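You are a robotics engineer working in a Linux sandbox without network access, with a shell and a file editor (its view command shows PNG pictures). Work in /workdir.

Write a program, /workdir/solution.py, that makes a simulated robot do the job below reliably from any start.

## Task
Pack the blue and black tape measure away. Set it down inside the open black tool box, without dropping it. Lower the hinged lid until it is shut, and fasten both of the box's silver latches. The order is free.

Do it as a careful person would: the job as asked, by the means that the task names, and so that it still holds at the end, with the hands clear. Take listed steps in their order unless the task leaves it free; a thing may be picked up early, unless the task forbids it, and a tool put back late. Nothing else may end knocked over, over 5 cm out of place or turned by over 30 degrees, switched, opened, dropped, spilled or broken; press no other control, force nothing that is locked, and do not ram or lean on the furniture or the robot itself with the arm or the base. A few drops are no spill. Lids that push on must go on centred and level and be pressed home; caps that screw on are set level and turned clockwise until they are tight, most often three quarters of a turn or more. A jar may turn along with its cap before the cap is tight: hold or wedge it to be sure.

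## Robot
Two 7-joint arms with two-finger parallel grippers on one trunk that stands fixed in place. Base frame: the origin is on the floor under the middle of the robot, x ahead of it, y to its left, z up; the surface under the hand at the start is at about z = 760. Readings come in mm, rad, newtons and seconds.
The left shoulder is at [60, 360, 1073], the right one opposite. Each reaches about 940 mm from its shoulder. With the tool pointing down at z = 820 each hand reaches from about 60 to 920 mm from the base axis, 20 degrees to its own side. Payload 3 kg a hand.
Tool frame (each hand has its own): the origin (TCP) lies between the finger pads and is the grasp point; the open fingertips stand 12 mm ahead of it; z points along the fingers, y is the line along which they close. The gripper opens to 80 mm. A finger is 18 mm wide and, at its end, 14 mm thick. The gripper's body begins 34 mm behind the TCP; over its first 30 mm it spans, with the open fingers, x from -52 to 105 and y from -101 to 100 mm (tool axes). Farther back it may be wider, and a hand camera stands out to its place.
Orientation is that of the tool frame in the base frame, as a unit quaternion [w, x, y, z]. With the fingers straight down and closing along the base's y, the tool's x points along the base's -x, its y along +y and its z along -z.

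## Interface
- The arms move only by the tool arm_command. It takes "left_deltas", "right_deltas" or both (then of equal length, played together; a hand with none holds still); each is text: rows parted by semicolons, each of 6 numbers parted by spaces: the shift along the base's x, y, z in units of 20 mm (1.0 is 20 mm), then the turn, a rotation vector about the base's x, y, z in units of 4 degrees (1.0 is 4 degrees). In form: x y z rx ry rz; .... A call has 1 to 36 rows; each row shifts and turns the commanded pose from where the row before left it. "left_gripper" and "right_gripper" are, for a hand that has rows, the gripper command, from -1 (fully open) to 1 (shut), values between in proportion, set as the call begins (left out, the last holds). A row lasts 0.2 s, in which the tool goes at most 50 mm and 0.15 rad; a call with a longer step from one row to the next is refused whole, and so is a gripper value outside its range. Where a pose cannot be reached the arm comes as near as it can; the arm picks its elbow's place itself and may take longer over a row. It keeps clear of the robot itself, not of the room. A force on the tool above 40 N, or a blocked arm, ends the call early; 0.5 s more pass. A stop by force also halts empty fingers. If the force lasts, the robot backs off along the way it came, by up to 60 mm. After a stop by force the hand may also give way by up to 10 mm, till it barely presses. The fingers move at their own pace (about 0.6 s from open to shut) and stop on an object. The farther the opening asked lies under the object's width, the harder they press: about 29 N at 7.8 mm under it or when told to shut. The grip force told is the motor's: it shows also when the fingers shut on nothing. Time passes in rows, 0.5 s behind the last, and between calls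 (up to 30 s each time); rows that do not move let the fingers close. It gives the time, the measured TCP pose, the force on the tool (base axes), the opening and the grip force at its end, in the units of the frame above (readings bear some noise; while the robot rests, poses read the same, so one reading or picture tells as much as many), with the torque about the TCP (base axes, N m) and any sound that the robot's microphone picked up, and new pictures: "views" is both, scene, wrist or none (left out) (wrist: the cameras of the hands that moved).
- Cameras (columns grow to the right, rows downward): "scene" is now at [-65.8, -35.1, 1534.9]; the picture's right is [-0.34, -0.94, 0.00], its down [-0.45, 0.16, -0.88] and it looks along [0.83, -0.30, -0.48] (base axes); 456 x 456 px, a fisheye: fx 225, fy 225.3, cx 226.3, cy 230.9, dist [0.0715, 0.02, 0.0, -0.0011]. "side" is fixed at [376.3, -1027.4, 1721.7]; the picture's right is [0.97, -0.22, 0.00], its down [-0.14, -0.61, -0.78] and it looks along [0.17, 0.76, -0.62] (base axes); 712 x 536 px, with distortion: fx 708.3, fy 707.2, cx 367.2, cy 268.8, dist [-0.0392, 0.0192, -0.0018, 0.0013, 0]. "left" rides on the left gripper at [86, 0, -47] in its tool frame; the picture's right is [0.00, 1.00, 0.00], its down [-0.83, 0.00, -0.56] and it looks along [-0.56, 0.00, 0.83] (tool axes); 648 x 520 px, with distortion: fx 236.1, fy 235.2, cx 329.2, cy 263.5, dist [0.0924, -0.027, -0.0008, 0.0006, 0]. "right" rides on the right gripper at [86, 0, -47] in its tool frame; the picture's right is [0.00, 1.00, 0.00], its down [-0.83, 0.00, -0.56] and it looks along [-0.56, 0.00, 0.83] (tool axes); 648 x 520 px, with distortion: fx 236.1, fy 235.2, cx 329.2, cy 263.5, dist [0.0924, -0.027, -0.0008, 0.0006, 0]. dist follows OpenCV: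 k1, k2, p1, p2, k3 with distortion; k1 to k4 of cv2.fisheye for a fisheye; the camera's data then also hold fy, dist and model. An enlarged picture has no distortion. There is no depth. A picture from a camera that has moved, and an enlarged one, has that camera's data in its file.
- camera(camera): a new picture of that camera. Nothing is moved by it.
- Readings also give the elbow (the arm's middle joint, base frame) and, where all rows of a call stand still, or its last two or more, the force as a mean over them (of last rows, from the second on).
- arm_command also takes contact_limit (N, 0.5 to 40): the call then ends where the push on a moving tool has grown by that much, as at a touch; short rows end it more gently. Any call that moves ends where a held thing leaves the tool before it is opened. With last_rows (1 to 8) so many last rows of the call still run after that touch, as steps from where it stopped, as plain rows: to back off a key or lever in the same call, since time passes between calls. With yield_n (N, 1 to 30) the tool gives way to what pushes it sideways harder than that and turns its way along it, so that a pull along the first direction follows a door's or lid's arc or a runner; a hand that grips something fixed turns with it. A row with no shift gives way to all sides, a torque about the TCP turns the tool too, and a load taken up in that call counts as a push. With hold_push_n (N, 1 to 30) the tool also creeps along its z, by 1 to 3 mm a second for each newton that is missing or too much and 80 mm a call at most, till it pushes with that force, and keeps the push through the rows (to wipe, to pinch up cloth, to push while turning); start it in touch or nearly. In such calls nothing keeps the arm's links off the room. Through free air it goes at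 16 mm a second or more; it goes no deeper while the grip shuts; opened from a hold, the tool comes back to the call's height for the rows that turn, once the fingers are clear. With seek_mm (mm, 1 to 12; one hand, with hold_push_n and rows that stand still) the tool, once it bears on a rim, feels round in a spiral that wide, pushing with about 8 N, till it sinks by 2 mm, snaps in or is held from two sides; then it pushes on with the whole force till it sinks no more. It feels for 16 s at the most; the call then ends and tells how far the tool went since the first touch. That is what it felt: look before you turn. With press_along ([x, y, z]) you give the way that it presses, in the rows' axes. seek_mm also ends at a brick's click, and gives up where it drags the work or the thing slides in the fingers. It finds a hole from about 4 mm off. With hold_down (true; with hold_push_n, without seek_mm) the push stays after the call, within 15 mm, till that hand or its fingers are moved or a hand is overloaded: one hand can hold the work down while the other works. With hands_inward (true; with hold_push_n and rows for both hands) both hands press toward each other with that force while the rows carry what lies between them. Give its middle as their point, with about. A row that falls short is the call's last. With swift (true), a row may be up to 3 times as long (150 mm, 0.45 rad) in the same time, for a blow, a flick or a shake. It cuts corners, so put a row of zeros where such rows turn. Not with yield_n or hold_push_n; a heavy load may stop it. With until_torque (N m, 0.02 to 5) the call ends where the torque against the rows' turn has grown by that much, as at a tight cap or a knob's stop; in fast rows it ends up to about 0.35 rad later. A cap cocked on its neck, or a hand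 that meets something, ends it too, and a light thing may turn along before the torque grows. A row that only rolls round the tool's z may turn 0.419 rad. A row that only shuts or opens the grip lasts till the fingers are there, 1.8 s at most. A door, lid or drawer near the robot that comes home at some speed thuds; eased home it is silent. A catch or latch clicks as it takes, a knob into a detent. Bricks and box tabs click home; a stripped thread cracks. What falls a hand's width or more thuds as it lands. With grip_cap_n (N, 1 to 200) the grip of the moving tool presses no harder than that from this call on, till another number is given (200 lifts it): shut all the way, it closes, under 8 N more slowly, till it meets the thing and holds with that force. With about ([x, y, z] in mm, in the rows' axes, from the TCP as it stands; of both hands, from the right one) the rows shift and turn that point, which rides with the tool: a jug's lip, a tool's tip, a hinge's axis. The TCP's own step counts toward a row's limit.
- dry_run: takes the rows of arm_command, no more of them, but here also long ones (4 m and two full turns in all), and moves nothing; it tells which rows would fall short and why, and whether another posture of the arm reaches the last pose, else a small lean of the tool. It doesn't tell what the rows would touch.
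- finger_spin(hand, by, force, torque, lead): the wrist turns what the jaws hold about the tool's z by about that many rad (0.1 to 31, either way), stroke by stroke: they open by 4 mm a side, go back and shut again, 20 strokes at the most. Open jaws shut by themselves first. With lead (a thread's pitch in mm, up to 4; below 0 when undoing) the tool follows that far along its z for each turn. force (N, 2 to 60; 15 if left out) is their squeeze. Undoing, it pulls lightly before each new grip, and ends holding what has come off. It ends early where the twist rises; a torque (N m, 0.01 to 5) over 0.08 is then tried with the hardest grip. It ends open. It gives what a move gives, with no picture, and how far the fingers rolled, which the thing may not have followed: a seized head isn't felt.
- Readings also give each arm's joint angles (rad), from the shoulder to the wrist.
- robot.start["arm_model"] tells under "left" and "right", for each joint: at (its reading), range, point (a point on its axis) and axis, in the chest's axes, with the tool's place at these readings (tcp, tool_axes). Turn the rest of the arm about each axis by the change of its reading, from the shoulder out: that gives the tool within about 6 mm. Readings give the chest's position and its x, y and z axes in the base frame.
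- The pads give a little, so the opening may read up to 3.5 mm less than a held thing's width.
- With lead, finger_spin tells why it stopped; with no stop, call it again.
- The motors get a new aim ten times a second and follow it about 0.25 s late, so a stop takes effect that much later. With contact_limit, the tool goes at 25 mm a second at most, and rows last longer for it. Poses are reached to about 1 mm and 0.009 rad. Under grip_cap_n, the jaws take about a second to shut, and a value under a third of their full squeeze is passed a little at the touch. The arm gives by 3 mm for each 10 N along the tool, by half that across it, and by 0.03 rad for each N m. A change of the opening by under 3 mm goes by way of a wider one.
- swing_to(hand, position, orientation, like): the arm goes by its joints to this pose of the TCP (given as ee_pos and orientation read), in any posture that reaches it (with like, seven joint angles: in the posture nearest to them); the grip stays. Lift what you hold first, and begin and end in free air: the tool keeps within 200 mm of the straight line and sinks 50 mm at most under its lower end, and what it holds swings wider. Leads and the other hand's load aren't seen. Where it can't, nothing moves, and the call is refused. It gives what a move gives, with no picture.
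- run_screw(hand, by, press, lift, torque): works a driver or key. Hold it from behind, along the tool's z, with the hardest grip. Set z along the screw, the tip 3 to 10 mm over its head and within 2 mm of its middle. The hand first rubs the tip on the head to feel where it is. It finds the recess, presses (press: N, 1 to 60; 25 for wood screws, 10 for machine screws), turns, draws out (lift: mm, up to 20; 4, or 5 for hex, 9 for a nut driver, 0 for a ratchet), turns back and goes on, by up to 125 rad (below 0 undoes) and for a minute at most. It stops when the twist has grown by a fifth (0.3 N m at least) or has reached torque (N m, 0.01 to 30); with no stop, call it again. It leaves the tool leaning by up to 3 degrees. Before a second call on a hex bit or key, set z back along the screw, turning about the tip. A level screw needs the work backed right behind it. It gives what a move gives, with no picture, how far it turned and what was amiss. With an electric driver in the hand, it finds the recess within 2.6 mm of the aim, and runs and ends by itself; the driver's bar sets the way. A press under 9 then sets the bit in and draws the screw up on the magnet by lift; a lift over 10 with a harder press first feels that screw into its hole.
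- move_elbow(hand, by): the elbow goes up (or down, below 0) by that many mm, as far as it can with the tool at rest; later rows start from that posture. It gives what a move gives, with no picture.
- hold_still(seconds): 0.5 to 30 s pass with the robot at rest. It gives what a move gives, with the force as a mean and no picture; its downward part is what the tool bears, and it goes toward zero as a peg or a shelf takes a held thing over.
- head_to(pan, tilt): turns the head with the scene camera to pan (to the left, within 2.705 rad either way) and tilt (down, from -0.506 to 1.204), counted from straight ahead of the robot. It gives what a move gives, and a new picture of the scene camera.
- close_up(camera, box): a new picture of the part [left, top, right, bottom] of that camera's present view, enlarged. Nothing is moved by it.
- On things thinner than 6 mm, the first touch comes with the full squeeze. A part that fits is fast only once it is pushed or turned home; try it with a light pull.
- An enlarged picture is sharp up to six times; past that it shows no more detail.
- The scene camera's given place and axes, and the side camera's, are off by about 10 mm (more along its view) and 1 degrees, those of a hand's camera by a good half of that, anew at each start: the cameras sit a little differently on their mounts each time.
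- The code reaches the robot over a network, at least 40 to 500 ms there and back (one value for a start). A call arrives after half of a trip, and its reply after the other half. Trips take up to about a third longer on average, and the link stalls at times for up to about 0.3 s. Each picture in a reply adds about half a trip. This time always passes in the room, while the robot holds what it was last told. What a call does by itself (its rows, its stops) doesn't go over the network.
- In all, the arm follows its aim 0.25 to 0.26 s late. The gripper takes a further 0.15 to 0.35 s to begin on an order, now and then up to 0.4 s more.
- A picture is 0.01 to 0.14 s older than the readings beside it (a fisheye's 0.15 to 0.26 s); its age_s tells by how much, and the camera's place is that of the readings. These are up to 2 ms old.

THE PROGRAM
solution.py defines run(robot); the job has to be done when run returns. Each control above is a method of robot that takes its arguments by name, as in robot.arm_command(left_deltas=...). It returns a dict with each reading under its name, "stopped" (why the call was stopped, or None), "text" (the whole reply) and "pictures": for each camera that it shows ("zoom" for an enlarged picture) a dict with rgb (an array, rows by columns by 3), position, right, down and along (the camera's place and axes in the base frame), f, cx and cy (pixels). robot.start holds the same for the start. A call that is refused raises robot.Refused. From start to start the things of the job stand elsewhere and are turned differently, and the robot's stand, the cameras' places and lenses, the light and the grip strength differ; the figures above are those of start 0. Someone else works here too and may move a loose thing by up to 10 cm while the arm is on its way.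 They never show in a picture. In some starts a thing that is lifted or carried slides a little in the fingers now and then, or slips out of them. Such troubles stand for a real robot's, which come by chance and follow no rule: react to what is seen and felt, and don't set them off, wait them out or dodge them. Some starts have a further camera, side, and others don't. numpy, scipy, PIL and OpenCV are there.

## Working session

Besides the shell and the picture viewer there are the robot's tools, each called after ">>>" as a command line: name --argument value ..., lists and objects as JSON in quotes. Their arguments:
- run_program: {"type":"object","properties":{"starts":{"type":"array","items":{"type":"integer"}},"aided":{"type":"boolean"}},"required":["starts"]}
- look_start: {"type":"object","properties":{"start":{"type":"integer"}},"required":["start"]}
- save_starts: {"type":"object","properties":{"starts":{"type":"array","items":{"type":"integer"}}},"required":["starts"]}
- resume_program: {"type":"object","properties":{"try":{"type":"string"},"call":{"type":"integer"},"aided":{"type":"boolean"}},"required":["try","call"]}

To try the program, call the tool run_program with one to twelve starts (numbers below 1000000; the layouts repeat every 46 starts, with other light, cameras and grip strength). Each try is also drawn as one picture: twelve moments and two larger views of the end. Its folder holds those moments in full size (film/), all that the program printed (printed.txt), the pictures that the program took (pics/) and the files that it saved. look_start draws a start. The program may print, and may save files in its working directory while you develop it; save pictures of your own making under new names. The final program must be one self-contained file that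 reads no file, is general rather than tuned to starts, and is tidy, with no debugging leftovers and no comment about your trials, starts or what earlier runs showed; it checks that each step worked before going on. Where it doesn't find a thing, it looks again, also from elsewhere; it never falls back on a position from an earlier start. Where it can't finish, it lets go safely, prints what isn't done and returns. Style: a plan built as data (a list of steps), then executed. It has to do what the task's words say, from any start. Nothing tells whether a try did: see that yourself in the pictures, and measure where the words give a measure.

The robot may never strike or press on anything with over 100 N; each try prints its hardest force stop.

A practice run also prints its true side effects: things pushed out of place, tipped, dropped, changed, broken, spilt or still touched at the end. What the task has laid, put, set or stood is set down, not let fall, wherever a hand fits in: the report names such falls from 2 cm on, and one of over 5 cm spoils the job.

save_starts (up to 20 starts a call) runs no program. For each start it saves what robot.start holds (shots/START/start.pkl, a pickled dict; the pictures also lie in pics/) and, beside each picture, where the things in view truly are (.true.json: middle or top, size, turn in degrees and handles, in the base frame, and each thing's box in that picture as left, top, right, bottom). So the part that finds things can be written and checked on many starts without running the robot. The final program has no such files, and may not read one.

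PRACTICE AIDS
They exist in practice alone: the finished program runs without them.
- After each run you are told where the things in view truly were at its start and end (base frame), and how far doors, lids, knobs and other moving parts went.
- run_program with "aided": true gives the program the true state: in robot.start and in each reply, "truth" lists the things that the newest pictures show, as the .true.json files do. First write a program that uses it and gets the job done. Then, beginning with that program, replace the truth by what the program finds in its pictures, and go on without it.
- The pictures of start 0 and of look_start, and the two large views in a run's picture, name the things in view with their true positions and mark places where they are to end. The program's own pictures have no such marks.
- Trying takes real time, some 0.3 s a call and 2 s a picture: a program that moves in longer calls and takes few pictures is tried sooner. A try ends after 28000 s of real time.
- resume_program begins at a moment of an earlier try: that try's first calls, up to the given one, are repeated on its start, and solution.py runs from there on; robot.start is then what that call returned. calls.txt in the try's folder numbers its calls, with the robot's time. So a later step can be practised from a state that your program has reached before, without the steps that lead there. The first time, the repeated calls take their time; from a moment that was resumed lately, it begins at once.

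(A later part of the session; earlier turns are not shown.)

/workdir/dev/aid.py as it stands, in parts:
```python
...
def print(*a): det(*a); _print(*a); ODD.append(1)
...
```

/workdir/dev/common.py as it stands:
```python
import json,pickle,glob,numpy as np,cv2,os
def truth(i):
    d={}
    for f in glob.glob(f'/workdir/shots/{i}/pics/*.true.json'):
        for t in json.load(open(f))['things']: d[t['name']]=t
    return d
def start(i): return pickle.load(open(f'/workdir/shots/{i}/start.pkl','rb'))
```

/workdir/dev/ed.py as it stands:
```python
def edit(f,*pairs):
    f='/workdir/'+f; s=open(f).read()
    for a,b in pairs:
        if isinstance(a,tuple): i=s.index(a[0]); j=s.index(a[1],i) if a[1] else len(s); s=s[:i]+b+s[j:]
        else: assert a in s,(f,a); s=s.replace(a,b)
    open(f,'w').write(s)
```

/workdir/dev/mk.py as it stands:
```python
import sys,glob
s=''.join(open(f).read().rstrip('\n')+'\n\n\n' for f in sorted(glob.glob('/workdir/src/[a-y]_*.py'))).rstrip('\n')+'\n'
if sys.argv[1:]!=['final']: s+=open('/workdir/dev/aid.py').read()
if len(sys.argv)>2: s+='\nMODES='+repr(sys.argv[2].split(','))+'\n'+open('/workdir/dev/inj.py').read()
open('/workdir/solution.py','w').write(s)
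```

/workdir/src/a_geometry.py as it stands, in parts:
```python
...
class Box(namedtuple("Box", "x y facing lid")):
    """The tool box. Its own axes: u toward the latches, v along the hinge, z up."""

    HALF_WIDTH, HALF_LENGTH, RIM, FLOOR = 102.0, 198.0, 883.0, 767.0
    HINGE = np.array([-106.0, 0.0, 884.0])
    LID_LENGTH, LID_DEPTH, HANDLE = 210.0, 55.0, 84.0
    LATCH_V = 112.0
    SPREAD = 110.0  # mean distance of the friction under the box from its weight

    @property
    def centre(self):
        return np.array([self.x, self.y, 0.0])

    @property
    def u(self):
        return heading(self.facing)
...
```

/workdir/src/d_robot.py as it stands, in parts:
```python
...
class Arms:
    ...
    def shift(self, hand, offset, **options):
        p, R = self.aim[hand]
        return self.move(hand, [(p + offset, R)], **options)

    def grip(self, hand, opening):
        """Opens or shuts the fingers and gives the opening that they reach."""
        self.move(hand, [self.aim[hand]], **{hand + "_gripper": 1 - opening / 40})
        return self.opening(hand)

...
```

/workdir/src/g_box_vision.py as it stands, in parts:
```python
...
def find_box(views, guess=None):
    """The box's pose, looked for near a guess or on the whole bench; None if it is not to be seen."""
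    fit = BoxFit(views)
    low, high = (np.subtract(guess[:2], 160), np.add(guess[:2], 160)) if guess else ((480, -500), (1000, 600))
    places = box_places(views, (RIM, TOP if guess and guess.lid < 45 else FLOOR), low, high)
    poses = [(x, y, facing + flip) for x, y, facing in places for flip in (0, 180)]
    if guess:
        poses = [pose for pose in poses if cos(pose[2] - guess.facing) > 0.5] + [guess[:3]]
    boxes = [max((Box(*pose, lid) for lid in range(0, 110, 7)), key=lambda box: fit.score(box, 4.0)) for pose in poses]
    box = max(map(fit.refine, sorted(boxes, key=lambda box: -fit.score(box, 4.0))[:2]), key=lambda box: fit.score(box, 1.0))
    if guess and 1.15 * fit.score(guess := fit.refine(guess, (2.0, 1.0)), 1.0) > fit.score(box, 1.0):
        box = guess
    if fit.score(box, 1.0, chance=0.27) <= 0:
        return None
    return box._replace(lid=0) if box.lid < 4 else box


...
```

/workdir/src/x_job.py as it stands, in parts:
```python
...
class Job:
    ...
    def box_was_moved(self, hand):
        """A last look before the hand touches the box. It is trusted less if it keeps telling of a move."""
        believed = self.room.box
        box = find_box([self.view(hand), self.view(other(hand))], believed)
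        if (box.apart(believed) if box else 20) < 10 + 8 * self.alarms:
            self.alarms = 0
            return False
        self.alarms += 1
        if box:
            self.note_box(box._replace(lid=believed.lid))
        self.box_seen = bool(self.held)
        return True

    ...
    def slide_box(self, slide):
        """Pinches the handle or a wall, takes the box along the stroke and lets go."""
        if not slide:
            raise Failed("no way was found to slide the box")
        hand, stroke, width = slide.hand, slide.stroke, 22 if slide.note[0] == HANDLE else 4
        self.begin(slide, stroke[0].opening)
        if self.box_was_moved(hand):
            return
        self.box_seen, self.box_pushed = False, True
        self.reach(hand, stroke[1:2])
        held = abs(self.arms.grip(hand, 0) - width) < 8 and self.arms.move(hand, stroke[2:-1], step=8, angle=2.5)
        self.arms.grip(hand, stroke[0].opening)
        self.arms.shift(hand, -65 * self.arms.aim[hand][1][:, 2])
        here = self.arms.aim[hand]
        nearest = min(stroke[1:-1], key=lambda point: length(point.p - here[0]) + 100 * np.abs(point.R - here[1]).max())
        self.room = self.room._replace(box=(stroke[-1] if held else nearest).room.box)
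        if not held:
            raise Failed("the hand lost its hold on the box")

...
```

>>> run_program --starts '[138,139,141,142,144,146]' --aided true

```text
start 138: the program ran to its end; ended at 616 s after 278 calls; force stops 0; side effects: none; picture: runs/035_start138/film.png
truly, at the start (base frame, mm): tape measure middle [712.0, -370.0, 793.0], turned 82.0 degrees; tool box middle [749.0, 85.0, 821.0], turned -88.0 degrees; tool box lid middle [924.0, 90.0, 978.0], turned to 105.0 degrees (shut 0.0, open 105.0); left tool box latch middle [611.0, 194.0, 855.0], turned to 90.0 degrees (shut 0.0, open 90.0); right tool box latch middle [617.0, -30.0, 855.0], turned to 90.0 degrees (shut 0.0, open 90.0)
truly, at the end (base frame, mm): tape measure middle [718.0, 15.0, 797.0], turned -178.0 degrees; tool box middle [746.0, 81.0, 821.0], turned -89.0 degrees; tool box lid middle [744.0, 81.0, 926.0], turned to -0.0 degrees (shut 0.0, open 105.0); left tool box latch middle [626.0, 190.0, 884.0], turned to 0.0 degrees (shut 0.0, open 90.0); right tool box latch middle [631.0, -34.0, 884.0], turned to 0.0 degrees (shut 0.0, open 90.0)
truly, parts that move: tool box lid turns from 0 (shut) to 105 (open) degrees: 105 at the start, -0 to 105 on the way, -0 at the end; left tool box latch turns from 0 (shut) to 90 (open) degrees: 90 at the start, 0 to 90 on the way, 0 at the end; right tool box latch turns from 0 (shut) to 90 (open) degrees: 90 at the start, 0 to 90 on the way, 0 at the end; degreaser bottle trigger turns from 0 (shut) to 20 (open) degrees: -0 at the start, -0 to -0 on the way, -0 at the end; bend key slides from 0 (shut) to 5 (open) mm: -0 at the start, -0 to -0 on the way, -0 at the end; parts scale tare button slides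 from 0 (shut) to 2 (open) mm: -0 at the start, -0 to -0 on the way, -0 at the end; belt run key slides from 0 (shut) to 5 (open) mm: -0 at the start, -0 to -0 on the way, -0 at the end; control switch turns from -45 (shut) to 45 (open) degrees: 45 at the start, 45 to 45 on the way, 45 at the end
INJ box 0 [-40.2 -77.2   6.4   0. ]
INJ drop [ 712.8 -370.9  866.1]
Could not pick the tape measure up: injected slip.
INJ box 2 [-46.1 -15.3   6.7   0. ]
cpu 163 surv pick surv pick pack lowe insp lowe slid insp lowe insp fast insp put_ slid insp clea

start 139: the program ran to its end; ended at 686 s after 301 calls; force stops 0; side effects: none; picture: runs/035_start139/film.png
truly, at the start (base frame, mm): tape measure middle [719.0, -470.0, 793.0], turned 123.0 degrees; tool box middle [677.0, 40.0, 821.0], turned 81.0 degrees; tool box lid middle [505.0, 67.0, 978.0], turned to 105.0 degrees (shut 0.0, open 105.0); left tool box latch middle [793.0, -92.0, 855.0], turned to 90.0 degrees (shut 0.0, open 90.0); right tool box latch middle [828.0, 130.0, 855.0], turned to 90.0 degrees (shut 0.0, open 90.0)
truly, at the end (base frame, mm): tape measure middle [587.0, 27.0, 797.0], turned -55.0 degrees; tool box middle [635.0, 38.0, 821.0], turned 65.0 degrees; tool box lid middle [638.0, 37.0, 926.0], turned to -0.0 degrees (shut 0.0, open 105.0); left tool box latch middle [696.0, -113.0, 884.0], turned to 0.0 degrees (shut 0.0, open 90.0); right tool box latch middle [789.0, 91.0, 884.0], turned to 0.0 degrees (shut 0.0, open 90.0)
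truly, parts that move: tool box lid turns from 0 (shut) to 105 (open) degrees: 105 at the start, -0 to 105 on the way, -0 at the end; left tool box latch turns from 0 (shut) to 90 (open) degrees: 90 at the start, 0 to 90 on the way, 0 at the end; right tool box latch turns from 0 (shut) to 90 (open) degrees: 90 at the start, 0 to 90 on the way, 0 at the end; gauge slider slides from 0 (shut) to 98 (open) mm: 0 at the start, 0 to 0 on the way, 0 at the end; bend key slides from 0 (shut) to 5 (open) mm: -0 at the start, -0 to -0 on the way, -0 at the end; belt run key slides from 0 (shut) to 5 (open) mm: -0 at the start, -0 to -0 on the way, -0 at the end; belt stop key slides from 0 (shut) to 5 (open) mm: -0 at the start, -0 to -0 on the way, -0 at the end; parts scale tare button slides from 0 (shut) to 2 (open) mm: -0 at the start, -0 to -0 on the way, -0 at the end
INJ box 0 [  2.7 -98.1  -3.6   0. ]
INJ drop [ 716.  -464.4  859.2]
Could not pick the tape measure up: injected slip.
INJ box 2 [ 8.  89.1  1.1  0. ]
cpu 155 surv pick surv pick pack lowe insp lowe insp fast slid insp fast insp put_ slid insp clea

start 141: the program ran to its end; ended at 914 s after 425 calls; force stops 0; side effects: none; picture: runs/035_start141/film.png
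truly, at the start (base frame, mm): tape measure middle [769.0, -256.0, 793.0], turned 41.0 degrees; tool box middle [703.0, 10.0, 821.0], turned 88.0 degrees; tool box lid middle [529.0, 17.0, 978.0], turned to 105.0 degrees (shut 0.0, open 105.0); left tool box latch middle [833.0, -107.0, 855.0], turned to 90.0 degrees (shut 0.0, open 90.0); right tool box latch middle [842.0, 116.0, 855.0], turned to 90.0 degrees (shut 0.0, open 90.0)
truly, at the end (base frame, mm): tape measure middle [654.0, -14.0, 797.0], turned 147.0 degrees; tool box middle [697.0, 14.0, 821.0], turned 86.0 degrees; tool box lid middle [699.0, 14.0, 926.0], turned to -0.0 degrees (shut 0.0, open 105.0); left tool box latch middle [807.0, -106.0, 884.0], turned to 0.0 degrees (shut 0.0, open 90.0); right tool box latch middle [822.0, 118.0, 884.0], turned to 0.0 degrees (shut 0.0, open 90.0)
truly, parts that move: tool box lid turns from 0 (shut) to 105 (open) degrees: 105 at the start, -0 to 105 on the way, -0 at the end; left tool box latch turns from 0 (shut) to 90 (open) degrees: 90 at the start, -0 to 90 on the way, 0 at the end; right tool box latch turns from 0 (shut) to 90 (open) degrees: 90 at the start, 0 to 90 on the way, 0 at the end; degreaser bottle trigger turns from 0 (shut) to 20 (open) degrees: -0 at the start, -0 to -0 on the way, -0 at the end; bend key slides from 0 (shut) to 5 (open) mm: -0 at the start, -0 to -0 on the way, -0 at the end; belt run key slides from 0 (shut) to 5 (open) mm: -0 at the start, -0 to -0 on the way, -0 at the end; gauge slider slides from 0 (shut) to 98 (open) mm: 0 at the start, 0 to 0 on the way, 0 at the end; parts scale tare button slides from 0 (shut) to 2 (open) mm: -0 at the start, -0 to -0 on the way, -0 at the end
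INJ box 0 [ 0.3 77.4  9.7  0. ]
INJ drop [ 761.5 -260.9  859.5]
Could not pick the tape measure up: injected slip.
INJ box 2 [ 58.4 -47.6   2.6   0. ]
Could not lower the lid: the left hand met something on its way in.
Could not lower the lid: the left hand met something on its way in.
cpu 328 surv pick slid insp pick slid insp pick surv pick slid insp pick pack lowe insp lowe insp lowe insp lowe insp fast slid insp fast insp put_ slid insp clea

start 142: the program ran to its end; ended at 505 s after 238 calls; force stops 0; side effects: none; picture: runs/035_start142/film.png
truly, at the start (base frame, mm): tape measure middle [655.0, -432.0, 793.0], turned -98.0 degrees; tool box middle [692.0, 156.0, 821.0], turned -81.0 degrees; tool box lid middle [864.0, 183.0, 978.0], turned to 105.0 degrees (shut 0.0, open 105.0); left tool box latch middle [541.0, 245.0, 855.0], turned to 90.0 degrees (shut 0.0, open 90.0); right tool box latch middle [576.0, 24.0, 855.0], turned to 90.0 degrees (shut 0.0, open 90.0)
truly, at the end (base frame, mm): tape measure middle [675.0, 79.0, 797.0], turned -9.0 degrees; tool box middle [699.0, 146.0, 821.0], turned -84.0 degrees; tool box lid middle [696.0, 145.0, 926.0], turned to -0.0 degrees (shut 0.0, open 105.0); left tool box latch middle [569.0, 244.0, 884.0], turned to 0.0 degrees (shut 0.0, open 90.0); right tool box latch middle [593.0, 21.0, 884.0], turned to 0.0 degrees (shut 0.0, open 90.0)
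truly, parts that move: tool box lid turns from 0 (shut) to 105 (open) degrees: 105 at the start, -0 to 105 on the way, -0 at the end; left tool box latch turns from 0 (shut) to 90 (open) degrees: 90 at the start, 0 to 90 on the way, 0 at the end; right tool box latch turns from 0 (shut) to 90 (open) degrees: 90 at the start, 0 to 90 on the way, 0 at the end; degreaser bottle trigger turns from 0 (shut) to 20 (open) degrees: -0 at the start, -0 to -0 on the way, -0 at the end; bend key slides from 0 (shut) to 5 (open) mm: -0 at the start, -0 to -0 on the way, -0 at the end; belt run key slides from 0 (shut) to 5 (open) mm: -0 at the start, -0 to -0 on the way, -0 at the end; parts scale tare button slides from 0 (shut) to 2 (open) mm: -0 at the start, -0 to -0 on the way, -0 at the end; control switch turns from -45 (shut) to 45 (open) degrees: 45 at the start, 45 to 45 on the way, 45 at the end
INJ box 0 [14.9 40.  -7.8  0. ]
INJ drop [ 655.7 -431.   846.7]
Could not pick the tape measure up: injected slip.
INJ box 2 [ 15.4 -72.    0.8   0. ]
cpu 149 surv pick surv pick pack lowe insp lowe insp fast insp clea

start 144: the program ran to its end; ended at 488 s after 200 calls; force stops 1, the hardest at 40 N; side effects: tool box tipped; tool box was pushed out of place; picture: runs/035_start144/film.png
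truly, at the start (base frame, mm): tape measure middle [712.0, -553.0, 793.0], turned -135.0 degrees; tool box middle [686.0, -143.0, 821.0], turned -71.0 degrees; tool box lid middle [851.0, -86.0, 978.0], turned to 105.0 degrees (shut 0.0, open 105.0); left tool box latch middle [522.0, -81.0, 855.0], turned to 90.0 degrees (shut 0.0, open 90.0); right tool box latch middle [595.0, -293.0, 855.0], turned to 90.0 degrees (shut 0.0, open 90.0)
truly, at the end (base frame, mm): tape measure middle [820.0, 345.0, 780.0], turned 147.0 degrees; tool box middle [776.0, 365.0, 957.0], turned -126.0 degrees; tool box lid middle [780.0, 144.0, 965.0], turned to 82.7 degrees (shut 0.0, open 105.0); left tool box latch middle [651.0, 423.0, 1070.0], turned to 89.9 degrees (shut 0.0, open 90.0); right tool box latch middle [644.0, 414.0, 847.0], turned to 90.0 degrees (shut 0.0, open 90.0)
truly, parts that move: tool box lid turns from 0 (shut) to 105 (open) degrees: 105 at the start, 81.1 to 105 on the way, 82.7 at the end; left tool box latch turns from 0 (shut) to 90 (open) degrees: 90 at the start, 89.9 to 90 on the way, 89.9 at the end; right tool box latch turns from 0 (shut) to 90 (open) degrees: 90 at the start, 90 to 90 on the way, 90 at the end; degreaser bottle trigger turns from 0 (shut) to 20 (open) degrees: -0 at the start, -0 to -0 on the way, -0 at the end; bend key slides from 0 (shut) to 5 (open) mm: -0 at the start, -0 to -0 on the way, -0 at the end; parts scale tare button slides from 0 (shut) to 2 (open) mm: -0 at the start, -0 to -0 on the way, -0 at the end; belt run key slides from 0 (shut) to 5 (open) mm: -0 at the start, -0 to -0 on the way, -0 at the end; control switch turns from -45 (shut) to 45 (open) degrees: 45 at the start, 45 to 45 on the way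, 45 at the end
INJ box 0 [ 11.6 -90.8   3.3   0. ]
INJ drop [ 708.6 -556.7  852.3]
Could not pick the tape measure up: injected slip.
INJ box 2 [ 18.2 -41.9  -7.2   0. ]
NOBOX inspect 9
Could not see how the box stands: the tool box was not seen.
NOBOX inspect 10
Could not see how the box stands: the tool box was not seen.
NOBOX inspect 11
Could not see how the box stands: the tool box was not seen.
NOBOX inspect 12
Could not see how the box stands: the tool box was not seen.
Could not see how the box stands: the left arm was stopped on its way: stopped (left hand): the force on the tool passed its limit at 40 N (the readings are from after the stop); the commanded pose is now the measured one.
Not done: see how the box stands.
Not done: lower the lid.
Not done: fasten both latches.
cpu 129 surv pick surv pick pack lowe insp insp insp insp insp clea

start 146: the program ran to its end; ended at 614 s after 259 calls; force stops 0; side effects: none; picture: runs/035_start146/film.png
truly, at the start (base frame, mm): tape measure middle [645.0, -423.0, 793.0], turned -49.0 degrees; tool box middle [761.0, 118.0, 821.0], turned -93.0 degrees; tool box lid middle [936.0, 110.0, 978.0], turned to 105.0 degrees (shut 0.0, open 105.0); left tool box latch middle [631.0, 236.0, 855.0], turned to 90.0 degrees (shut 0.0, open 90.0); right tool box latch middle [621.0, 12.0, 855.0], turned to 90.0 degrees (shut 0.0, open 90.0)
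truly, at the end (base frame, mm): tape measure middle [723.0, 39.0, 797.0], turned 10.0 degrees; tool box middle [759.0, 123.0, 821.0], turned -95.0 degrees; tool box lid middle [757.0, 123.0, 926.0], turned to -0.0 degrees (shut 0.0, open 105.0); left tool box latch middle [652.0, 245.0, 884.0], turned to 0.0 degrees (shut 0.0, open 90.0); right tool box latch middle [632.0, 21.0, 884.0], turned to 0.0 degrees (shut 0.0, open 90.0)
truly, parts that move: tool box lid turns from 0 (shut) to 105 (open) degrees: 105 at the start, -0 to 105 on the way, -0 at the end; left tool box latch turns from 0 (shut) to 90 (open) degrees: 90 at the start, 0 to 90 on the way, 0 at the end; right tool box latch turns from 0 (shut) to 90 (open) degrees: 90 at the start, 0 to 90 on the way, 0 at the end; degreaser bottle trigger turns from 0 (shut) to 20 (open) degrees: -0 at the start, -0 to -0 on the way, -0 at the end; bend key slides from 0 (shut) to 5 (open) mm: -0 at the start, -0 to -0 on the way, -0 at the end; belt run key slides from 0 (shut) to 5 (open) mm: -0 at the start, -0 to -0 on the way, -0 at the end; parts scale tare button slides from 0 (shut) to 2 (open) mm: -0 at the start, -0 to -0 on the way, -0 at the end; belt stop key slides from 0 (shut) to 5 (open) mm: -0 at the start, -0 to -0 on the way, -0 at the end
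INJ box 0 [-67.6   3.1   7.3   0. ]
INJ drop [ 645.1 -424.8  836.5]
Could not pick the tape measure up: injected slip.
INJ box 2 [-28.2  59.4  -3.5   0. ]
cpu 168 surv pick pack pack lowe slid insp lowe slid insp lowe insp fast insp put_ slid insp clea
```

```bash
cd /workdir && sed -n '/INJ box 2/,$p' runs/035_start144/detail.txt | cut -c1-220 | head -24; echo; grep -v "^   #" runs/035_start139/detail.txt | cut -c1-200 | sed -n '/INJ box 2/,$p'
```

```text
INJ box 2 [ 18.2 -41.9  -7.2   0. ]
* lower_lid #138 333.4
* begin #138 333.4 ('left', 136, '-1.0')
   #142 354 arm r [ 402.7 -482.5 1299.3] F[0.4 0.6 0.3] op 79.8 cl=  
 see box 8 box_was_moved [ 695.1 -137.7  195.6  104. ] err [ 2.1  1.3 -0.4 -1. ] box 693,-139,-164 lid 105.0 L90.0 R90.0 tape [718.0, -219.0, 797.0] -119.0/1
* inspect #150 365.8
NOBOX inspect 9
 see box 9 inspect None err  box 776,364,-216 lid 81.1 L90.0 R90.0 tape [821.0, 345.0, 780.0] 148.0/90
Could not see how the box stands: the tool box was not seen.
* inspect #165 399.5
NOBOX inspect 10
 see box 10 inspect None err  box 776,364,-216 lid 81.1 L90.0 R90.0 tape [821.0, 345.0, 780.0] 148.0/90
Could not see how the box stands: the tool box was not seen.
* inspect #175 424.3
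NOBOX inspect 11
 see box 11 inspect None err  box 776,364,-216 lid 81.1 L90.0 R90.0 tape [821.0, 345.0, 780.0] 148.0/90
Could not see how the box stands: the tool box was not seen.
* inspect #184 445.7
NOBOX inspect 12
 see box 12 inspect None err  box 776,364,-216 lid 81.1 L90.0 R90.0 tape [821.0, 345.0, 780.0] 148.0/90
Could not see how the box stands: the tool box was not seen.
* inspect #196 472.3
   #197 481 swi l [ 600.7  286.  1129.5] F[0.3 0.2 0.8] op 80.2 cl= stopped (left hand): the force on the tool passed its limit at 40 N (the readings are from after the stop); the commande 
Could not see how the box stands: the left arm was stopped on its way: stopped (left hand): the force on the tool passed its limit at 40 N (the readings are from after the stop); the commanded pose is now the measured on

INJ box 2 [ 8.  89.1  1.1  0. ]
* lower_lid #135 292.1
* begin #135 292.1 ('right', 133, '-1.0')
 see box 8 box_was_moved [638.1  38.8 335.2 105.3] err [-0.9  3.8  0.2  0.3] box 639,35,-25 lid 105.0 L90.0 R90.0 tape [591.0, 24.0, 798.0] -55.0/1
* inspect #147 330.3
 see box 9 inspect [640.5  33.  335.3 104. ] err [ 1.5 -1.   0.3 -1. ] box 639,34,-25 lid 105.0 L90.0 R90.0 tape [591.0, 24.0, 797.0] -55.0/1
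* lower_lid #160 359.0
* begin #160 359.0 ('right', 109, '-1.0')
 see box 10 box_was_moved [638.1  34.9 335.7 105.1] err [-0.9  0.9  0.7  0.1] box 639,34,-25 lid 105.0 L90.0 R90.0 tape [591.0, 24.0, 797.0] -55.0/1
* inspect #185 429.3
 see box 11 inspect [639.4  34.8 335.1   0. ] err [0.4 0.8 0.1 0. ] box 639,34,-25 lid -0.0 L90.0 R90.0 tape [591.0, 24.0, 797.0] -55.0/1
* fasten_latches #201 459.9
* slide_box #201 459.9 ('left', 156, '[592.   34.8 275.1   0. ]handle')
* begin #201 459.9 ('left', 156, 'handle')
 see box 12 box_was_moved [642.1  33.9 334.9   0. ] err [ 3.1 -0.1 -0.1  0. ] box 639,34,-25 lid -0.0 L90.0 R90.0 tape [591.0, 24.0, 797.0] -55.0/1
* inspect #215 498.1
 see box 13 inspect [591.9  36.8 274.7   0. ] err [ 0.9 -0.2 -0.3  0. ] box 591,37,-85 lid -0.0 L90.0 R90.0 tape [558.0, 73.0, 797.0] -115.0/1
* fasten_latches #226 519.5
* begin #226 519.5 ('right', 148, '-1')
 see box 14 box_was_moved [591.5  35.3 274.9   0. ] err [ 0.5 -1.7 -0.1  0. ] box 591,37,-85 lid -0.0 L90.0 R90.0 tape [558.0, 73.0, 797.0] -115.0/1
* begin #239 554.8 ('right', 152, '1')
 see box 15 box_was_moved [591.2  35.5 274.8   0. ] err [ 0.2 -2.5 -0.2  0. ] box 591,38,-85 lid -0.0 L0.0 R90.0 tape [558.0, 75.0, 797.0] -116.0/1
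* inspect #251 581.6
 see box 16 inspect [590.3  38.1 275.1   0. ] err [-0.7 -0.9  0.1  0. ] box 591,39,-85 lid -0.0 L0.0 R0.0 tape [557.0, 76.0, 797.0] -115.0/1
 latch off -1 False
 latch off 1 False
* put_box_back #265 605.7
* slide_box #265 605.7 ('right', 152, '[638.1  38.8 335.2   0. ]handle')
* begin #265 605.7 ('right', 152, 'handle')
 see box 17 box_was_moved [591.   36.5 275.    0. ] err [ 0.  -2.5  0.   0. ] box 591,39,-85 lid -0.0 L0.0 R0.0 tape [557.0, 76.0, 797.0] -115.0/1
* inspect #285 654.4
 see box 18 inspect [634.9  36.6 335.3   0. ] err [-0.1 -1.4  0.3  0. ] box 635,38,-25 lid -0.0 L0.0 R0.0 tape [587.0, 27.0, 797.0] -55.0/1
 latch off -1 False
 latch off 1 False
* clear_hands #298 676.4
cpu 155 surv pick surv pick pack lowe insp lowe insp fast slid insp fast insp put_ slid insp clea
```

View /workdir/runs/035_start144/film.png

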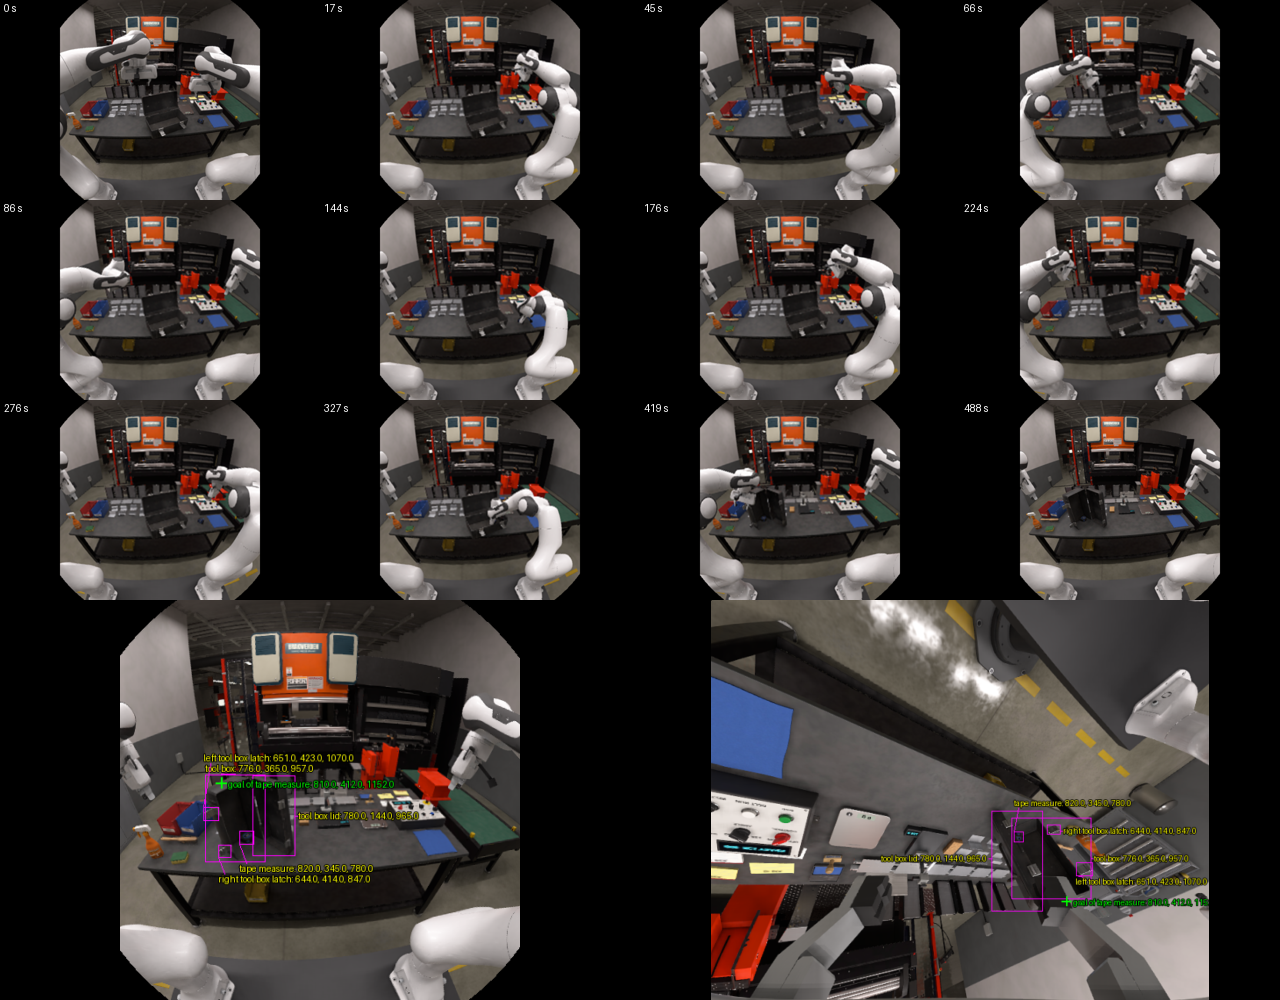

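```bash
cd /workdir && cat > /tmp/t.py <<'EOF'
import glob,re,sys,numpy as np
sys.path.insert(0,'/workdir/dev')
from common import truth
n=0
for d in sorted(glob.glob('/workdir/runs/0[23]*')):
    try: L=open(d+'/detail.txt').read()
    except: continue
    s=int(d.split('start')[-1].split('_')[0]); t=truth(s%46)
    m=re.search(r'see tape \d+ \[([^\]]*)\]',L); b=re.search(r'see box \d+ \w+ \[([^\]]*)\]',L)
    if not m: continue
    n+=1
    tp=np.array(m[1].split(),float); bx=np.array(b[1].split(),float)
    e=np.hypot(*(tp[:2]-t['tape measure']['centre'][:2])); f=np.hypot(*(bx[:2]-t['tool box']['centre'][:2]))
    if e>5 or f>5: print(d,e,f)
print(n)
EOF
python3 /tmp/t.py; ls runs/034_start135; head -c 600 runs/034_start135/calls.txt; grep -n "thud\|lost\|left the" runs/035_start144/detail.txt | head -3; sed -n '/^1[34][0-9]\b/p' runs/035_start144/calls.txt | cut -c1-170 | tail -12;  sed -n '/^15[0-6]\b/p' runs/035_start144/calls.txt | cut -c1-170
```

```text
79
calls.txt
detail.txt
film
film.png
pics
printed.txt
solution.py
1 1.6 s swing_to
2 3.2 s swing_to
3 6.0 s swing_to
4 7.3 s swing_to
5 8.6 s swing_to
6 10.8 s swing_to
7 12.2 s swing_to
8 13.3 s hold_still
9 13.3 s camera
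10 15.1 s swing_to
11 17.5 s swing_to
12 19.2 s swing_to
13 20.8 s swing_to
14 22.5 s swing_to
15 23.5 s hold_still
16 23.6 s camera
17 25.6 s swing_to
18 27.3 s swing_to
19 28.4 s hold_still
20 28.5 s camera
21 31.4 s swing_to
22 33.1 s swing_to
23 34.7 s swing_to
24 37.0 s swing_to
25 38.5 s swing_to
26 39.6 s hold_still
27 39.6 s camera
28 44.1 s swing_to
29 45.8 s swing_to
30 47.4 s swing_to
31 48.9 s swing_to
32 50.0 s hold_still
33 5138 333.9 s camera
139 348.7 s swing_to
140 351.0 s swing_to
141 352.9 s swing_to
142 354.5 s arm_command
143 356.5 s swing_to
144 358.4 s swing_to
145 360.4 s swing_to
146 362.2 s swing_to
147 363.7 s hold_still
148 364.2 s camera
149 365.8 s hold_still
150 366.3 s camera
151 374.8 s swing_to
152 376.9 s swing_to
153 378.6 s swing_to
154 380.4 s swing_to
155 382.1 s swing_to
156 383.6 s hold_still
```

```bash
cd /workdir && sed -n '/INJ box 2/,/fasten/p' runs/035_start141/detail.txt | cut -c1-200 | sed 's/stopped in row.*/STOP/' | head -44
```

```text
INJ box 2 [ 58.4 -47.6   2.6   0. ]
* lower_lid #215 444.1
* begin #215 444.1 ('right', 140, '-1.0')
   #222 473 arm r [ 544.4 -258.  1046. ] F[ 0.6 -0.5 -0.2] op 80.1 cl=  
 see box 14 box_was_moved [662.4  46.6  -1.  104.9] err [-2.6  3.6 -0.  -0.1] box 665,43,-1 lid 105.0 L90.0 R90.0 tape [624.0, 14.0, 797.0] 150.0/1
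* inspect #226 475.5
 see box 15 inspect [665.5  42.3  -0.6 108.3] err [ 0.5 -0.7  0.4  3.3] box 665,43,-1 lid 105.0 L90.0 R90.0 tape [624.0, 14.0, 797.0] 150.0/1
* lower_lid #239 498.7
* begin #239 498.7 ('left', 138, '1.0')
 see box 16 box_was_moved [663.4  44.1  -1.3 105.6] err [-1.6  1.1 -0.3  0.6] box 665,43,-1 lid 105.0 L90.0 R90.0 tape [624.0, 14.0, 797.0] 150.0/1
   #247 531 arm l [ 471.5  255.8 1067.1] F[ 0.6 -0.7 -0.6] op 79.8 cl=6 STOP
   #248 532 arm l [ 466.8  278.3 1083.5] F[-0.6 -1.  -0.1] op 79.8 cl=  
Could not lower the lid: the left hand met something on its way in.
* inspect #248 532.0
 see box 17 inspect [665.6  42.   -0.5 108.2] err [ 0.6 -1.   0.5  3.2] box 665,43,-1 lid 105.0 L90.0 R90.0 tape [624.0, 14.0, 797.0] 150.0/1
* lower_lid #262 556.7
* begin #262 556.7 ('left', 137, '1.0')
 see box 18 box_was_moved [663.4  40.5  -0.9 105.4] err [-1.6 -2.5  0.1  0.4] box 665,43,-1 lid 105.0 L90.0 R90.0 tape [624.0, 14.0, 797.0] 150.0/1
   #273 590 arm l [ 470.9  255.2 1068.2] F[ 0.1 -0.4  0.1] op 79.8 cl=6 STOP
   #274 592 arm l [ 466.7  278.6 1081.7] F[ 0.9 -0.2 -0.5] op 79.8 cl=  
Could not lower the lid: the left hand met something on its way in.
* inspect #274 591.5
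 see box 19 inspect [665.7  41.6  -0.5 108.2] err [ 0.7 -1.4  0.5  3.2] box 665,43,-1 lid 105.0 L90.0 R90.0 tape [624.0, 13.0, 797.0] 150.0/1
* lower_lid #288 616.1
* begin #288 616.1 ('left', 138, '1.0')
 see box 20 box_was_moved [664.   39.4  -0.9 105.6] err [-1.  -3.6  0.1  0.6] box 665,43,-1 lid 105.0 L90.0 R90.0 tape [624.0, 13.0, 797.0] 150.0/1
   #299 649 arm l [ 477.1  232.8 1048.6] F[ 1.3 -0.2  0. ] op 79.8 cl=6  
   #300 657 arm l [ 694.4  232.5 1008.5] F[ 0.5  0.8 -3.3] op 79.8 cl=  
   #301 660 arm l [733.6 224.9 943.4] F[-0.4  2.6 -2.3] op 79.8 cl=  
   #302 661 arm l [733.4 226.6 945.1] F[-0.6  0.1 -2.7] op 79.8 cl=  
   #303 664 arm l [734.1 227.6 938.2] F[0.1 0.3 1.1] op 79.7 cl=2.5 STOP
   #304 666 arm l [733.8 228.8 938.5] F[ 0.6 -4.8 -1.3] op 79.8 cl=  
   #305 667 arm l [733.9 229.1 938.4] F[ 0.3 -3.   0.6] op 79.8 cl=2.5 STOP
   #306 668 arm l [733.8 233.3 938.8] F[ 0.1 -2.4 -0.7] op 79.8 cl=  
   #307 669 arm l [734.  234.8 937.4] F[ 0.6  0.3 -3.3] op 79.8 cl=2.5 STOP
   #308 671 arm l [734.4 237.9 939. ] F[-0.3  1.9 -2.7] op 79.8 cl=  
   #309 675 arm l [734.2 238.2 926.1] F[ 0.2  2.7 -3. ] op 79.8 cl=2.5  click
   #310 677 arm l [734.3 247.2 928.1] F[0.2 0.7 0.3] op 79.8 cl=  
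   #311 678 arm l [734.7 287.1 926.6] F[ 0.1 -0.6  0.3] op 79.8 cl=  
* inspect #311 678.0
 see box 21 inspect [666.5  41.8  -0.4   0. ] err [ 1.5 -1.2  0.6  0. ] box 665,43,-1 lid -0.0 L90.0 R90.0 tape [624.0, 14.0, 797.0] 150.0/1
* fasten_latches #326 701.4
```

```bash
cd /workdir && cat > /tmp/e1.py <<'EOF'
exec(open('/workdir/dev/ed.py').read())
edit('src/a_geometry.py',('    LATCH_V = 112.0\n','    LID_STOP = 105.0  # degrees; a lid that leans back rests there\n    LATCH_V = 112.0\n'))
edit('src/g_box_vision.py',('    return box._replace(lid=0) if box.lid < 4 else box','    return box._replace(lid=0 if box.lid < 4 else Box.LID_STOP if box.lid > 100 else box.lid)'))
edit('src/d_robot.py',('    def grip(self','''    def back_off(self, hand, distance, **options):
        self.shift(hand, -distance * self.aim[hand][1][:, 2], **options)

    def grip(self'''))
edit('src/x_job.py',('        self.alarms += 1\n','        self.alarms += 1\n        self.arms.back_off(hand, 80, contact_limit=6)\n'),
 ('self.arms.shift(hand, -65 * self.arms.aim[hand][1][:, 2])','self.arms.back_off(hand, 65)'))
EOF
python3 /tmp/e1.py; python3 dev/mk.py dev box1,box2,box3; grep -h "see box" runs/034*/detail.txt | grep -o "\[[^]]*\]" | awk '{gsub(/[\[\]]/,""); if ($4>20) print $4}' | sort -n | sed -n '1,3p;$p'
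```

```text
103.
103.3
103.3
106.6
```

>>> run_program --starts '[144,141,143,147,148,150]' --aided true

```text
start 144: the program ran to its end; ended at 626 s after 249 calls; force stops 0; side effects: none; picture: runs/036_start144/film.png
truly, at the start (base frame, mm): tape measure middle [712.0, -553.0, 793.0], turned -135.0 degrees; tool box middle [686.0, -143.0, 821.0], turned -71.0 degrees; tool box lid middle [851.0, -86.0, 978.0], turned to 105.0 degrees (shut 0.0, open 105.0); left tool box latch middle [522.0, -81.0, 855.0], turned to 90.0 degrees (shut 0.0, open 90.0); right tool box latch middle [595.0, -293.0, 855.0], turned to 90.0 degrees (shut 0.0, open 90.0)
truly, at the end (base frame, mm): tape measure middle [728.0, -216.0, 797.0], turned -115.0 degrees; tool box middle [698.0, -140.0, 821.0], turned -70.0 degrees; tool box lid middle [696.0, -141.0, 926.0], turned to -0.0 degrees (shut 0.0, open 105.0); left tool box latch middle [548.0, -76.0, 884.0], turned to 0.0 degrees (shut 0.0, open 90.0); right tool box latch middle [627.0, -286.0, 884.0], turned to 0.0 degrees (shut 0.0, open 90.0)
truly, parts that move: tool box lid turns from 0 (shut) to 105 (open) degrees: 105 at the start, -0 to 105 on the way, -0 at the end; left tool box latch turns from 0 (shut) to 90 (open) degrees: 90 at the start, 0 to 90 on the way, 0 at the end; right tool box latch turns from 0 (shut) to 90 (open) degrees: 90 at the start, 0 to 90 on the way, 0 at the end; degreaser bottle trigger turns from 0 (shut) to 20 (open) degrees: -0 at the start, -0 to -0 on the way, -0 at the end; bend key slides from 0 (shut) to 5 (open) mm: -0 at the start, -0 to -0 on the way, -0 at the end; parts scale tare button slides from 0 (shut) to 2 (open) mm: -0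 at the start, -0 to -0 on the way, -0 at the end; belt run key slides from 0 (shut) to 5 (open) mm: -0 at the start, -0 to -0 on the way, -0 at the end; control switch turns from -45 (shut) to 45 (open) degrees: 45 at the start, 45 to 45 on the way, 45 at the end
INJ box 1 [ 11.6 -90.8   3.3   0. ]
INJ box 2 [ 2.6 88.9 -8.1  0. ]
INJ box 3 [ 18.8 -41.5  -9.8   0. ]
NOBOX box_was_moved 10
BOXERR box_was_moved 13 [-1.7 -4.  -1.1  0. ]
cpu 138 surv pick pack pack lowe insp lowe insp fast insp fast insp fast insp clea

start 141: the program ran to its end; ended at 764 s after 362 calls; force stops 0; side effects: none; picture: runs/036_start141/film.png
truly, at the start (base frame, mm): tape measure middle [769.0, -256.0, 793.0], turned 41.0 degrees; tool box middle [703.0, 10.0, 821.0], turned 88.0 degrees; tool box lid middle [529.0, 17.0, 978.0], turned to 105.0 degrees (shut 0.0, open 105.0); left tool box latch middle [833.0, -107.0, 855.0], turned to 90.0 degrees (shut 0.0, open 90.0); right tool box latch middle [842.0, 116.0, 855.0], turned to 90.0 degrees (shut 0.0, open 90.0)
truly, at the end (base frame, mm): tape measure middle [643.0, -52.0, 797.0], turned -168.0 degrees; tool box middle [698.0, 13.0, 821.0], turned 88.0 degrees; tool box lid middle [701.0, 13.0, 926.0], turned to -0.0 degrees (shut 0.0, open 105.0); left tool box latch middle [811.0, -104.0, 884.0], turned to 0.0 degrees (shut 0.0, open 90.0); right tool box latch middle [821.0, 120.0, 884.0], turned to 0.0 degrees (shut 0.0, open 90.0)
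truly, parts that move: tool box lid turns from 0 (shut) to 105 (open) degrees: 105 at the start, -0 to 105 on the way, -0 at the end; left tool box latch turns from 0 (shut) to 90 (open) degrees: 90 at the start, 0 to 90 on the way, 0 at the end; right tool box latch turns from 0 (shut) to 90 (open) degrees: 90 at the start, 0 to 90 on the way, 0 at the end; degreaser bottle trigger turns from 0 (shut) to 20 (open) degrees: -0 at the start, -0 to -0 on the way, -0 at the end; gauge slider slides from 0 (shut) to 98 (open) mm: 0 at the start, 0 to 0 on the way, 0 at the end; parts scale tare button slides from 0 (shut) to 2 (open) mm: -0 at the start, -0 to -0 on the way, -0 at the end; bend key slides from 0 (shut) to 5 (open) mm: -0 at the start, -0 to -0 on the way, -0 at the end; control switch turns from -45 (shut) to 45 (open) degrees: 45 at the start, 45 to 45 on the way, 45 at the end
INJ box 1 [ 30.  -36.2   7.4   0. ]
INJ box 2 [ 0.3 77.4  9.7  0. ]
INJ box 3 [  5.8 -93.3   1.8   0. ]
cpu 192 surv pick slid insp pick slid insp pick pack set_ pick pack pack lowe insp lowe insp fast slid insp fast slid insp fast insp put_ slid insp clea

start 143: the program ran to its end; ended at 503 s after 224 calls; force stops 0; side effects: none; picture: runs/036_start143/film.png
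truly, at the start (base frame, mm): tape measure middle [862.0, -316.0, 793.0], turned 55.0 degrees; tool box middle [714.0, 65.0, 821.0], turned -92.0 degrees; tool box lid middle [889.0, 60.0, 978.0], turned to 105.0 degrees (shut 0.0, open 105.0); left tool box latch middle [582.0, 180.0, 855.0], turned to 90.0 degrees (shut 0.0, open 90.0); right tool box latch middle [576.0, -44.0, 855.0], turned to 90.0 degrees (shut 0.0, open 90.0)
truly, at the end (base frame, mm): tape measure middle [685.0, 3.0, 797.0], turned 148.0 degrees; tool box middle [717.0, 65.0, 821.0], turned -92.0 degrees; tool box lid middle [715.0, 65.0, 926.0], turned to -0.0 degrees (shut 0.0, open 105.0); left tool box latch middle [602.0, 180.0, 884.0], turned to 0.0 degrees (shut 0.0, open 90.0); right tool box latch middle [596.0, -44.0, 884.0], turned to 0.0 degrees (shut 0.0, open 90.0)
truly, parts that move: tool box lid turns from 0 (shut) to 105 (open) degrees: 105 at the start, -0 to 105 on the way, -0 at the end; left tool box latch turns from 0 (shut) to 90 (open) degrees: 90 at the start, 0 to 90 on the way, 0 at the end; right tool box latch turns from 0 (shut) to 90 (open) degrees: 90 at the start, 0 to 90 on the way, 0 at the end; degreaser bottle trigger turns from 0 (shut) to 20 (open) degrees: -0 at the start, -0 to -0 on the way, -0 at the end; parts scale tare button slides from 0 (shut) to 2 (open) mm: -0 at the start, -0 to -0 on the way, -0 at the end; bend key slides from 0 (shut) to 5 (open) mm: -0 at the start, -0 to -0 on the way, -0 at the end; belt run key slides from 0 (shut) to 5 (open) mm: -0 at the start, -0 to -0 on the way, -0 at the end; control switch turns from -45 (shut) to 45 (open) degrees: 45 at the start, 45 to 45 on the way, 45 at the end
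INJ box 1 [ 27.1 -29.7  -5.4   0. ]
INJ box 2 [ 40.3 -31.9   6.9   0. ]
INJ box 3 [49.1 76.8  5.2  0. ]
cpu 113 surv pick pack pack lowe insp lowe insp fast insp fast insp clea

start 147: the program ran to its end; ended at 520 s after 257 calls; force stops 0; side effects: none; picture: runs/036_start147/film.png
truly, at the start (base frame, mm): tape measure middle [666.0, -458.0, 793.0], turned 16.0 degrees; tool box middle [750.0, 50.0, 821.0], turned -90.0 degrees; tool box lid middle [925.0, 50.0, 978.0], turned to 105.0 degrees (shut 0.0, open 105.0); left tool box latch middle [615.0, 162.0, 855.0], turned to 90.0 degrees (shut 0.0, open 90.0); right tool box latch middle [615.0, -62.0, 855.0], turned to 90.0 degrees (shut 0.0, open 90.0)
truly, at the end (base frame, mm): tape measure middle [708.0, -20.0, 797.0], turned 180.0 degrees; tool box middle [742.0, 44.0, 821.0], turned -91.0 degrees; tool box lid middle [740.0, 45.0, 926.0], turned to -0.0 degrees (shut 0.0, open 105.0); left tool box latch middle [626.0, 158.0, 884.0], turned to 0.0 degrees (shut 0.0, open 90.0); right tool box latch middle [623.0, -66.0, 884.0], turned to 0.0 degrees (shut 0.0, open 90.0)
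truly, parts that move: tool box lid turns from 0 (shut) to 105 (open) degrees: 105 at the start, -0 to 105 on the way, -0 at the end; left tool box latch turns from 0 (shut) to 90 (open) degrees: 90 at the start, 0 to 90 on the way, 0 at the end; right tool box latch turns from 0 (shut) to 90 (open) degrees: 90 at the start, 0 to 90 on the way, 0 at the end; bend key slides from 0 (shut) to 5 (open) mm: -0 at the start, -0 to -0 on the way, -0 at the end; belt run key slides from 0 (shut) to 5 (open) mm: -0 at the start, -0 to -0 on the way, -0 at the end; degreaser bottle trigger turns from 0 (shut) to 20 (open) degrees: -0 at the start, -0 to -0 on the way, -0 at the end; parts scale tare button slides from 0 (shut) to 2 (open) mm: -0 at the start, -0 to -0 on the way, -0 at the end; control switch turns from -45 (shut) to 45 (open) degrees: 45 at the start, 45 to 45 on the way, 45 at the end
INJ box 1 [ 49.1 -30.   -3.9   0. ]
INJ box 2 [ 46.6 -76.7  -1.9   0. ]
INJ box 3 [ 24.6 -54.3  -3.1   0. ]
cpu 144 surv pick pack pack lowe slid insp lowe slid insp lowe insp fast insp fast insp put_ slid insp clea

start 148: the program ran to its end; ended at 700 s after 297 calls; force stops 0; side effects: none; picture: runs/036_start148/film.png
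truly, at the start (base frame, mm): tape measure middle [812.0, -381.0, 793.0], turned -99.0 degrees; tool box middle [685.0, 157.0, 821.0], turned 103.0 degrees; tool box lid middle [515.0, 119.0, 978.0], turned to 105.0 degrees (shut 0.0, open 105.0); left tool box latch middle [841.0, 77.0, 855.0], turned to 90.0 degrees (shut 0.0, open 90.0); right tool box latch middle [792.0, 296.0, 855.0], turned to 90.0 degrees (shut 0.0, open 90.0)
truly, at the end (base frame, mm): tape measure middle [647.0, 110.0, 797.0], turned -17.0 degrees; tool box middle [684.0, 149.0, 821.0], turned 103.0 degrees; tool box lid middle [687.0, 150.0, 926.0], turned to -0.0 degrees (shut 0.0, open 105.0); left tool box latch middle [825.0, 67.0, 884.0], turned to 0.0 degrees (shut 0.0, open 90.0); right tool box latch middle [774.0, 285.0, 884.0], turned to 0.0 degrees (shut 0.0, open 90.0)
truly, parts that move: tool box lid turns from 0 (shut) to 105 (open) degrees: 105 at the start, -0 to 105 on the way, -0 at the end; left tool box latch turns from 0 (shut) to 90 (open) degrees: 90 at the start, 0 to 90 on the way, 0 at the end; right tool box latch turns from 0 (shut) to 90 (open) degrees: 90 at the start, 0 to 90 on the way, 0 at the end; degreaser bottle trigger turns from 0 (shut) to 20 (open) degrees: -0 at the start, -0 to -0 on the way, -0 at the end; gauge slider slides from 0 (shut) to 98 (open) mm: 0 at the start, 0 to 0 on the way, 0 at the end; angle dial turns from -50 (shut) to 50 (open) degrees: -50 at the start, -50 to -50 on the way, -50 at the end; regrip switch turns from -45 (shut) to 45 (open) degrees: -45 at the start, -45 to -45 on the way, -45 at the end; parts scale tare button slides from 0 (shut) to 2 (open) mm: -0 at the start, -0 to -0 on the way, -0 at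 the end
INJ box 1 [-15.3  65.3  -8.9   0. ]
INJ box 2 [ 22.9 -51.2   0.    0. ]
INJ box 3 [13.9 49.   6.1  0. ]
cpu 208 surv pick slid insp pick pack pack lowe insp lowe insp fast slid insp fast slid insp fast insp put_ slid insp clea

start 150: the program ran to its end; ended at 648 s after 297 calls; force stops 0; side effects: none; picture: runs/036_start150/film.png
truly, at the start (base frame, mm): tape measure middle [674.0, -281.0, 793.0], turned -26.0 degrees; tool box middle [736.0, 198.0, 821.0], turned 80.0 degrees; tool box lid middle [564.0, 230.0, 978.0], turned to 105.0 degrees (shut 0.0, open 105.0); left tool box latch middle [848.0, 63.0, 855.0], turned to 90.0 degrees (shut 0.0, open 90.0); right tool box latch middle [889.0, 284.0, 855.0], turned to 90.0 degrees (shut 0.0, open 90.0)
truly, at the end (base frame, mm): tape measure middle [680.0, 156.0, 797.0], turned -40.0 degrees; tool box middle [728.0, 180.0, 821.0], turned 80.0 degrees; tool box lid middle [731.0, 180.0, 926.0], turned to -0.0 degrees (shut 0.0, open 105.0); left tool box latch middle [825.0, 49.0, 884.0], turned to 0.0 degrees (shut 0.0, open 90.0); right tool box latch middle [864.0, 270.0, 884.0], turned to 0.0 degrees (shut 0.0, open 90.0)
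truly, parts that move: tool box lid turns from 0 (shut) to 105 (open) degrees: 105 at the start, -0 to 105 on the way, -0 at the end; left tool box latch turns from 0 (shut) to 90 (open) degrees: 90 at the start, 0 to 90 on the way, 0 at the end; right tool box latch turns from 0 (shut) to 90 (open) degrees: 90 at the start, -0 to 90 on the way, 0 at the end; degreaser bottle trigger turns from 0 (shut) to 20 (open) degrees: -0 at the start, -0 to -0 on the way, -0 at the end; gauge slider slides from 0 (shut) to 98 (open) mm: 0 at the start, 0 to 0 on the way, 0 at the end; control switch turns from -45 (shut) to 45 (open) degrees: 45 at the start, 45 to 45 on the way, 45 at the end; angle dial turns from -50 (shut) to 50 (open) degrees: -50 at the start, -50 to -50 on the way, -50 at the end; bend key slides from 0 (shut) to 5 (open) mm: -0 at the start, -0 to -0 on the way, -0 at the end
INJ box 1 [-37.5  77.8  -3.6   0. ]
INJ box 2 [  7.2 -39.9   4.8   0. ]
INJ box 3 [ 3.8 89.1  1.6  0. ]
BOXERR box_was_moved 12 [-2.7 -9.6 -0.4  0. ]
cpu 179 surv pick slid insp pick pack pack lowe insp lowe insp fast slid insp fast slid insp fast insp put_ slid insp clea
```

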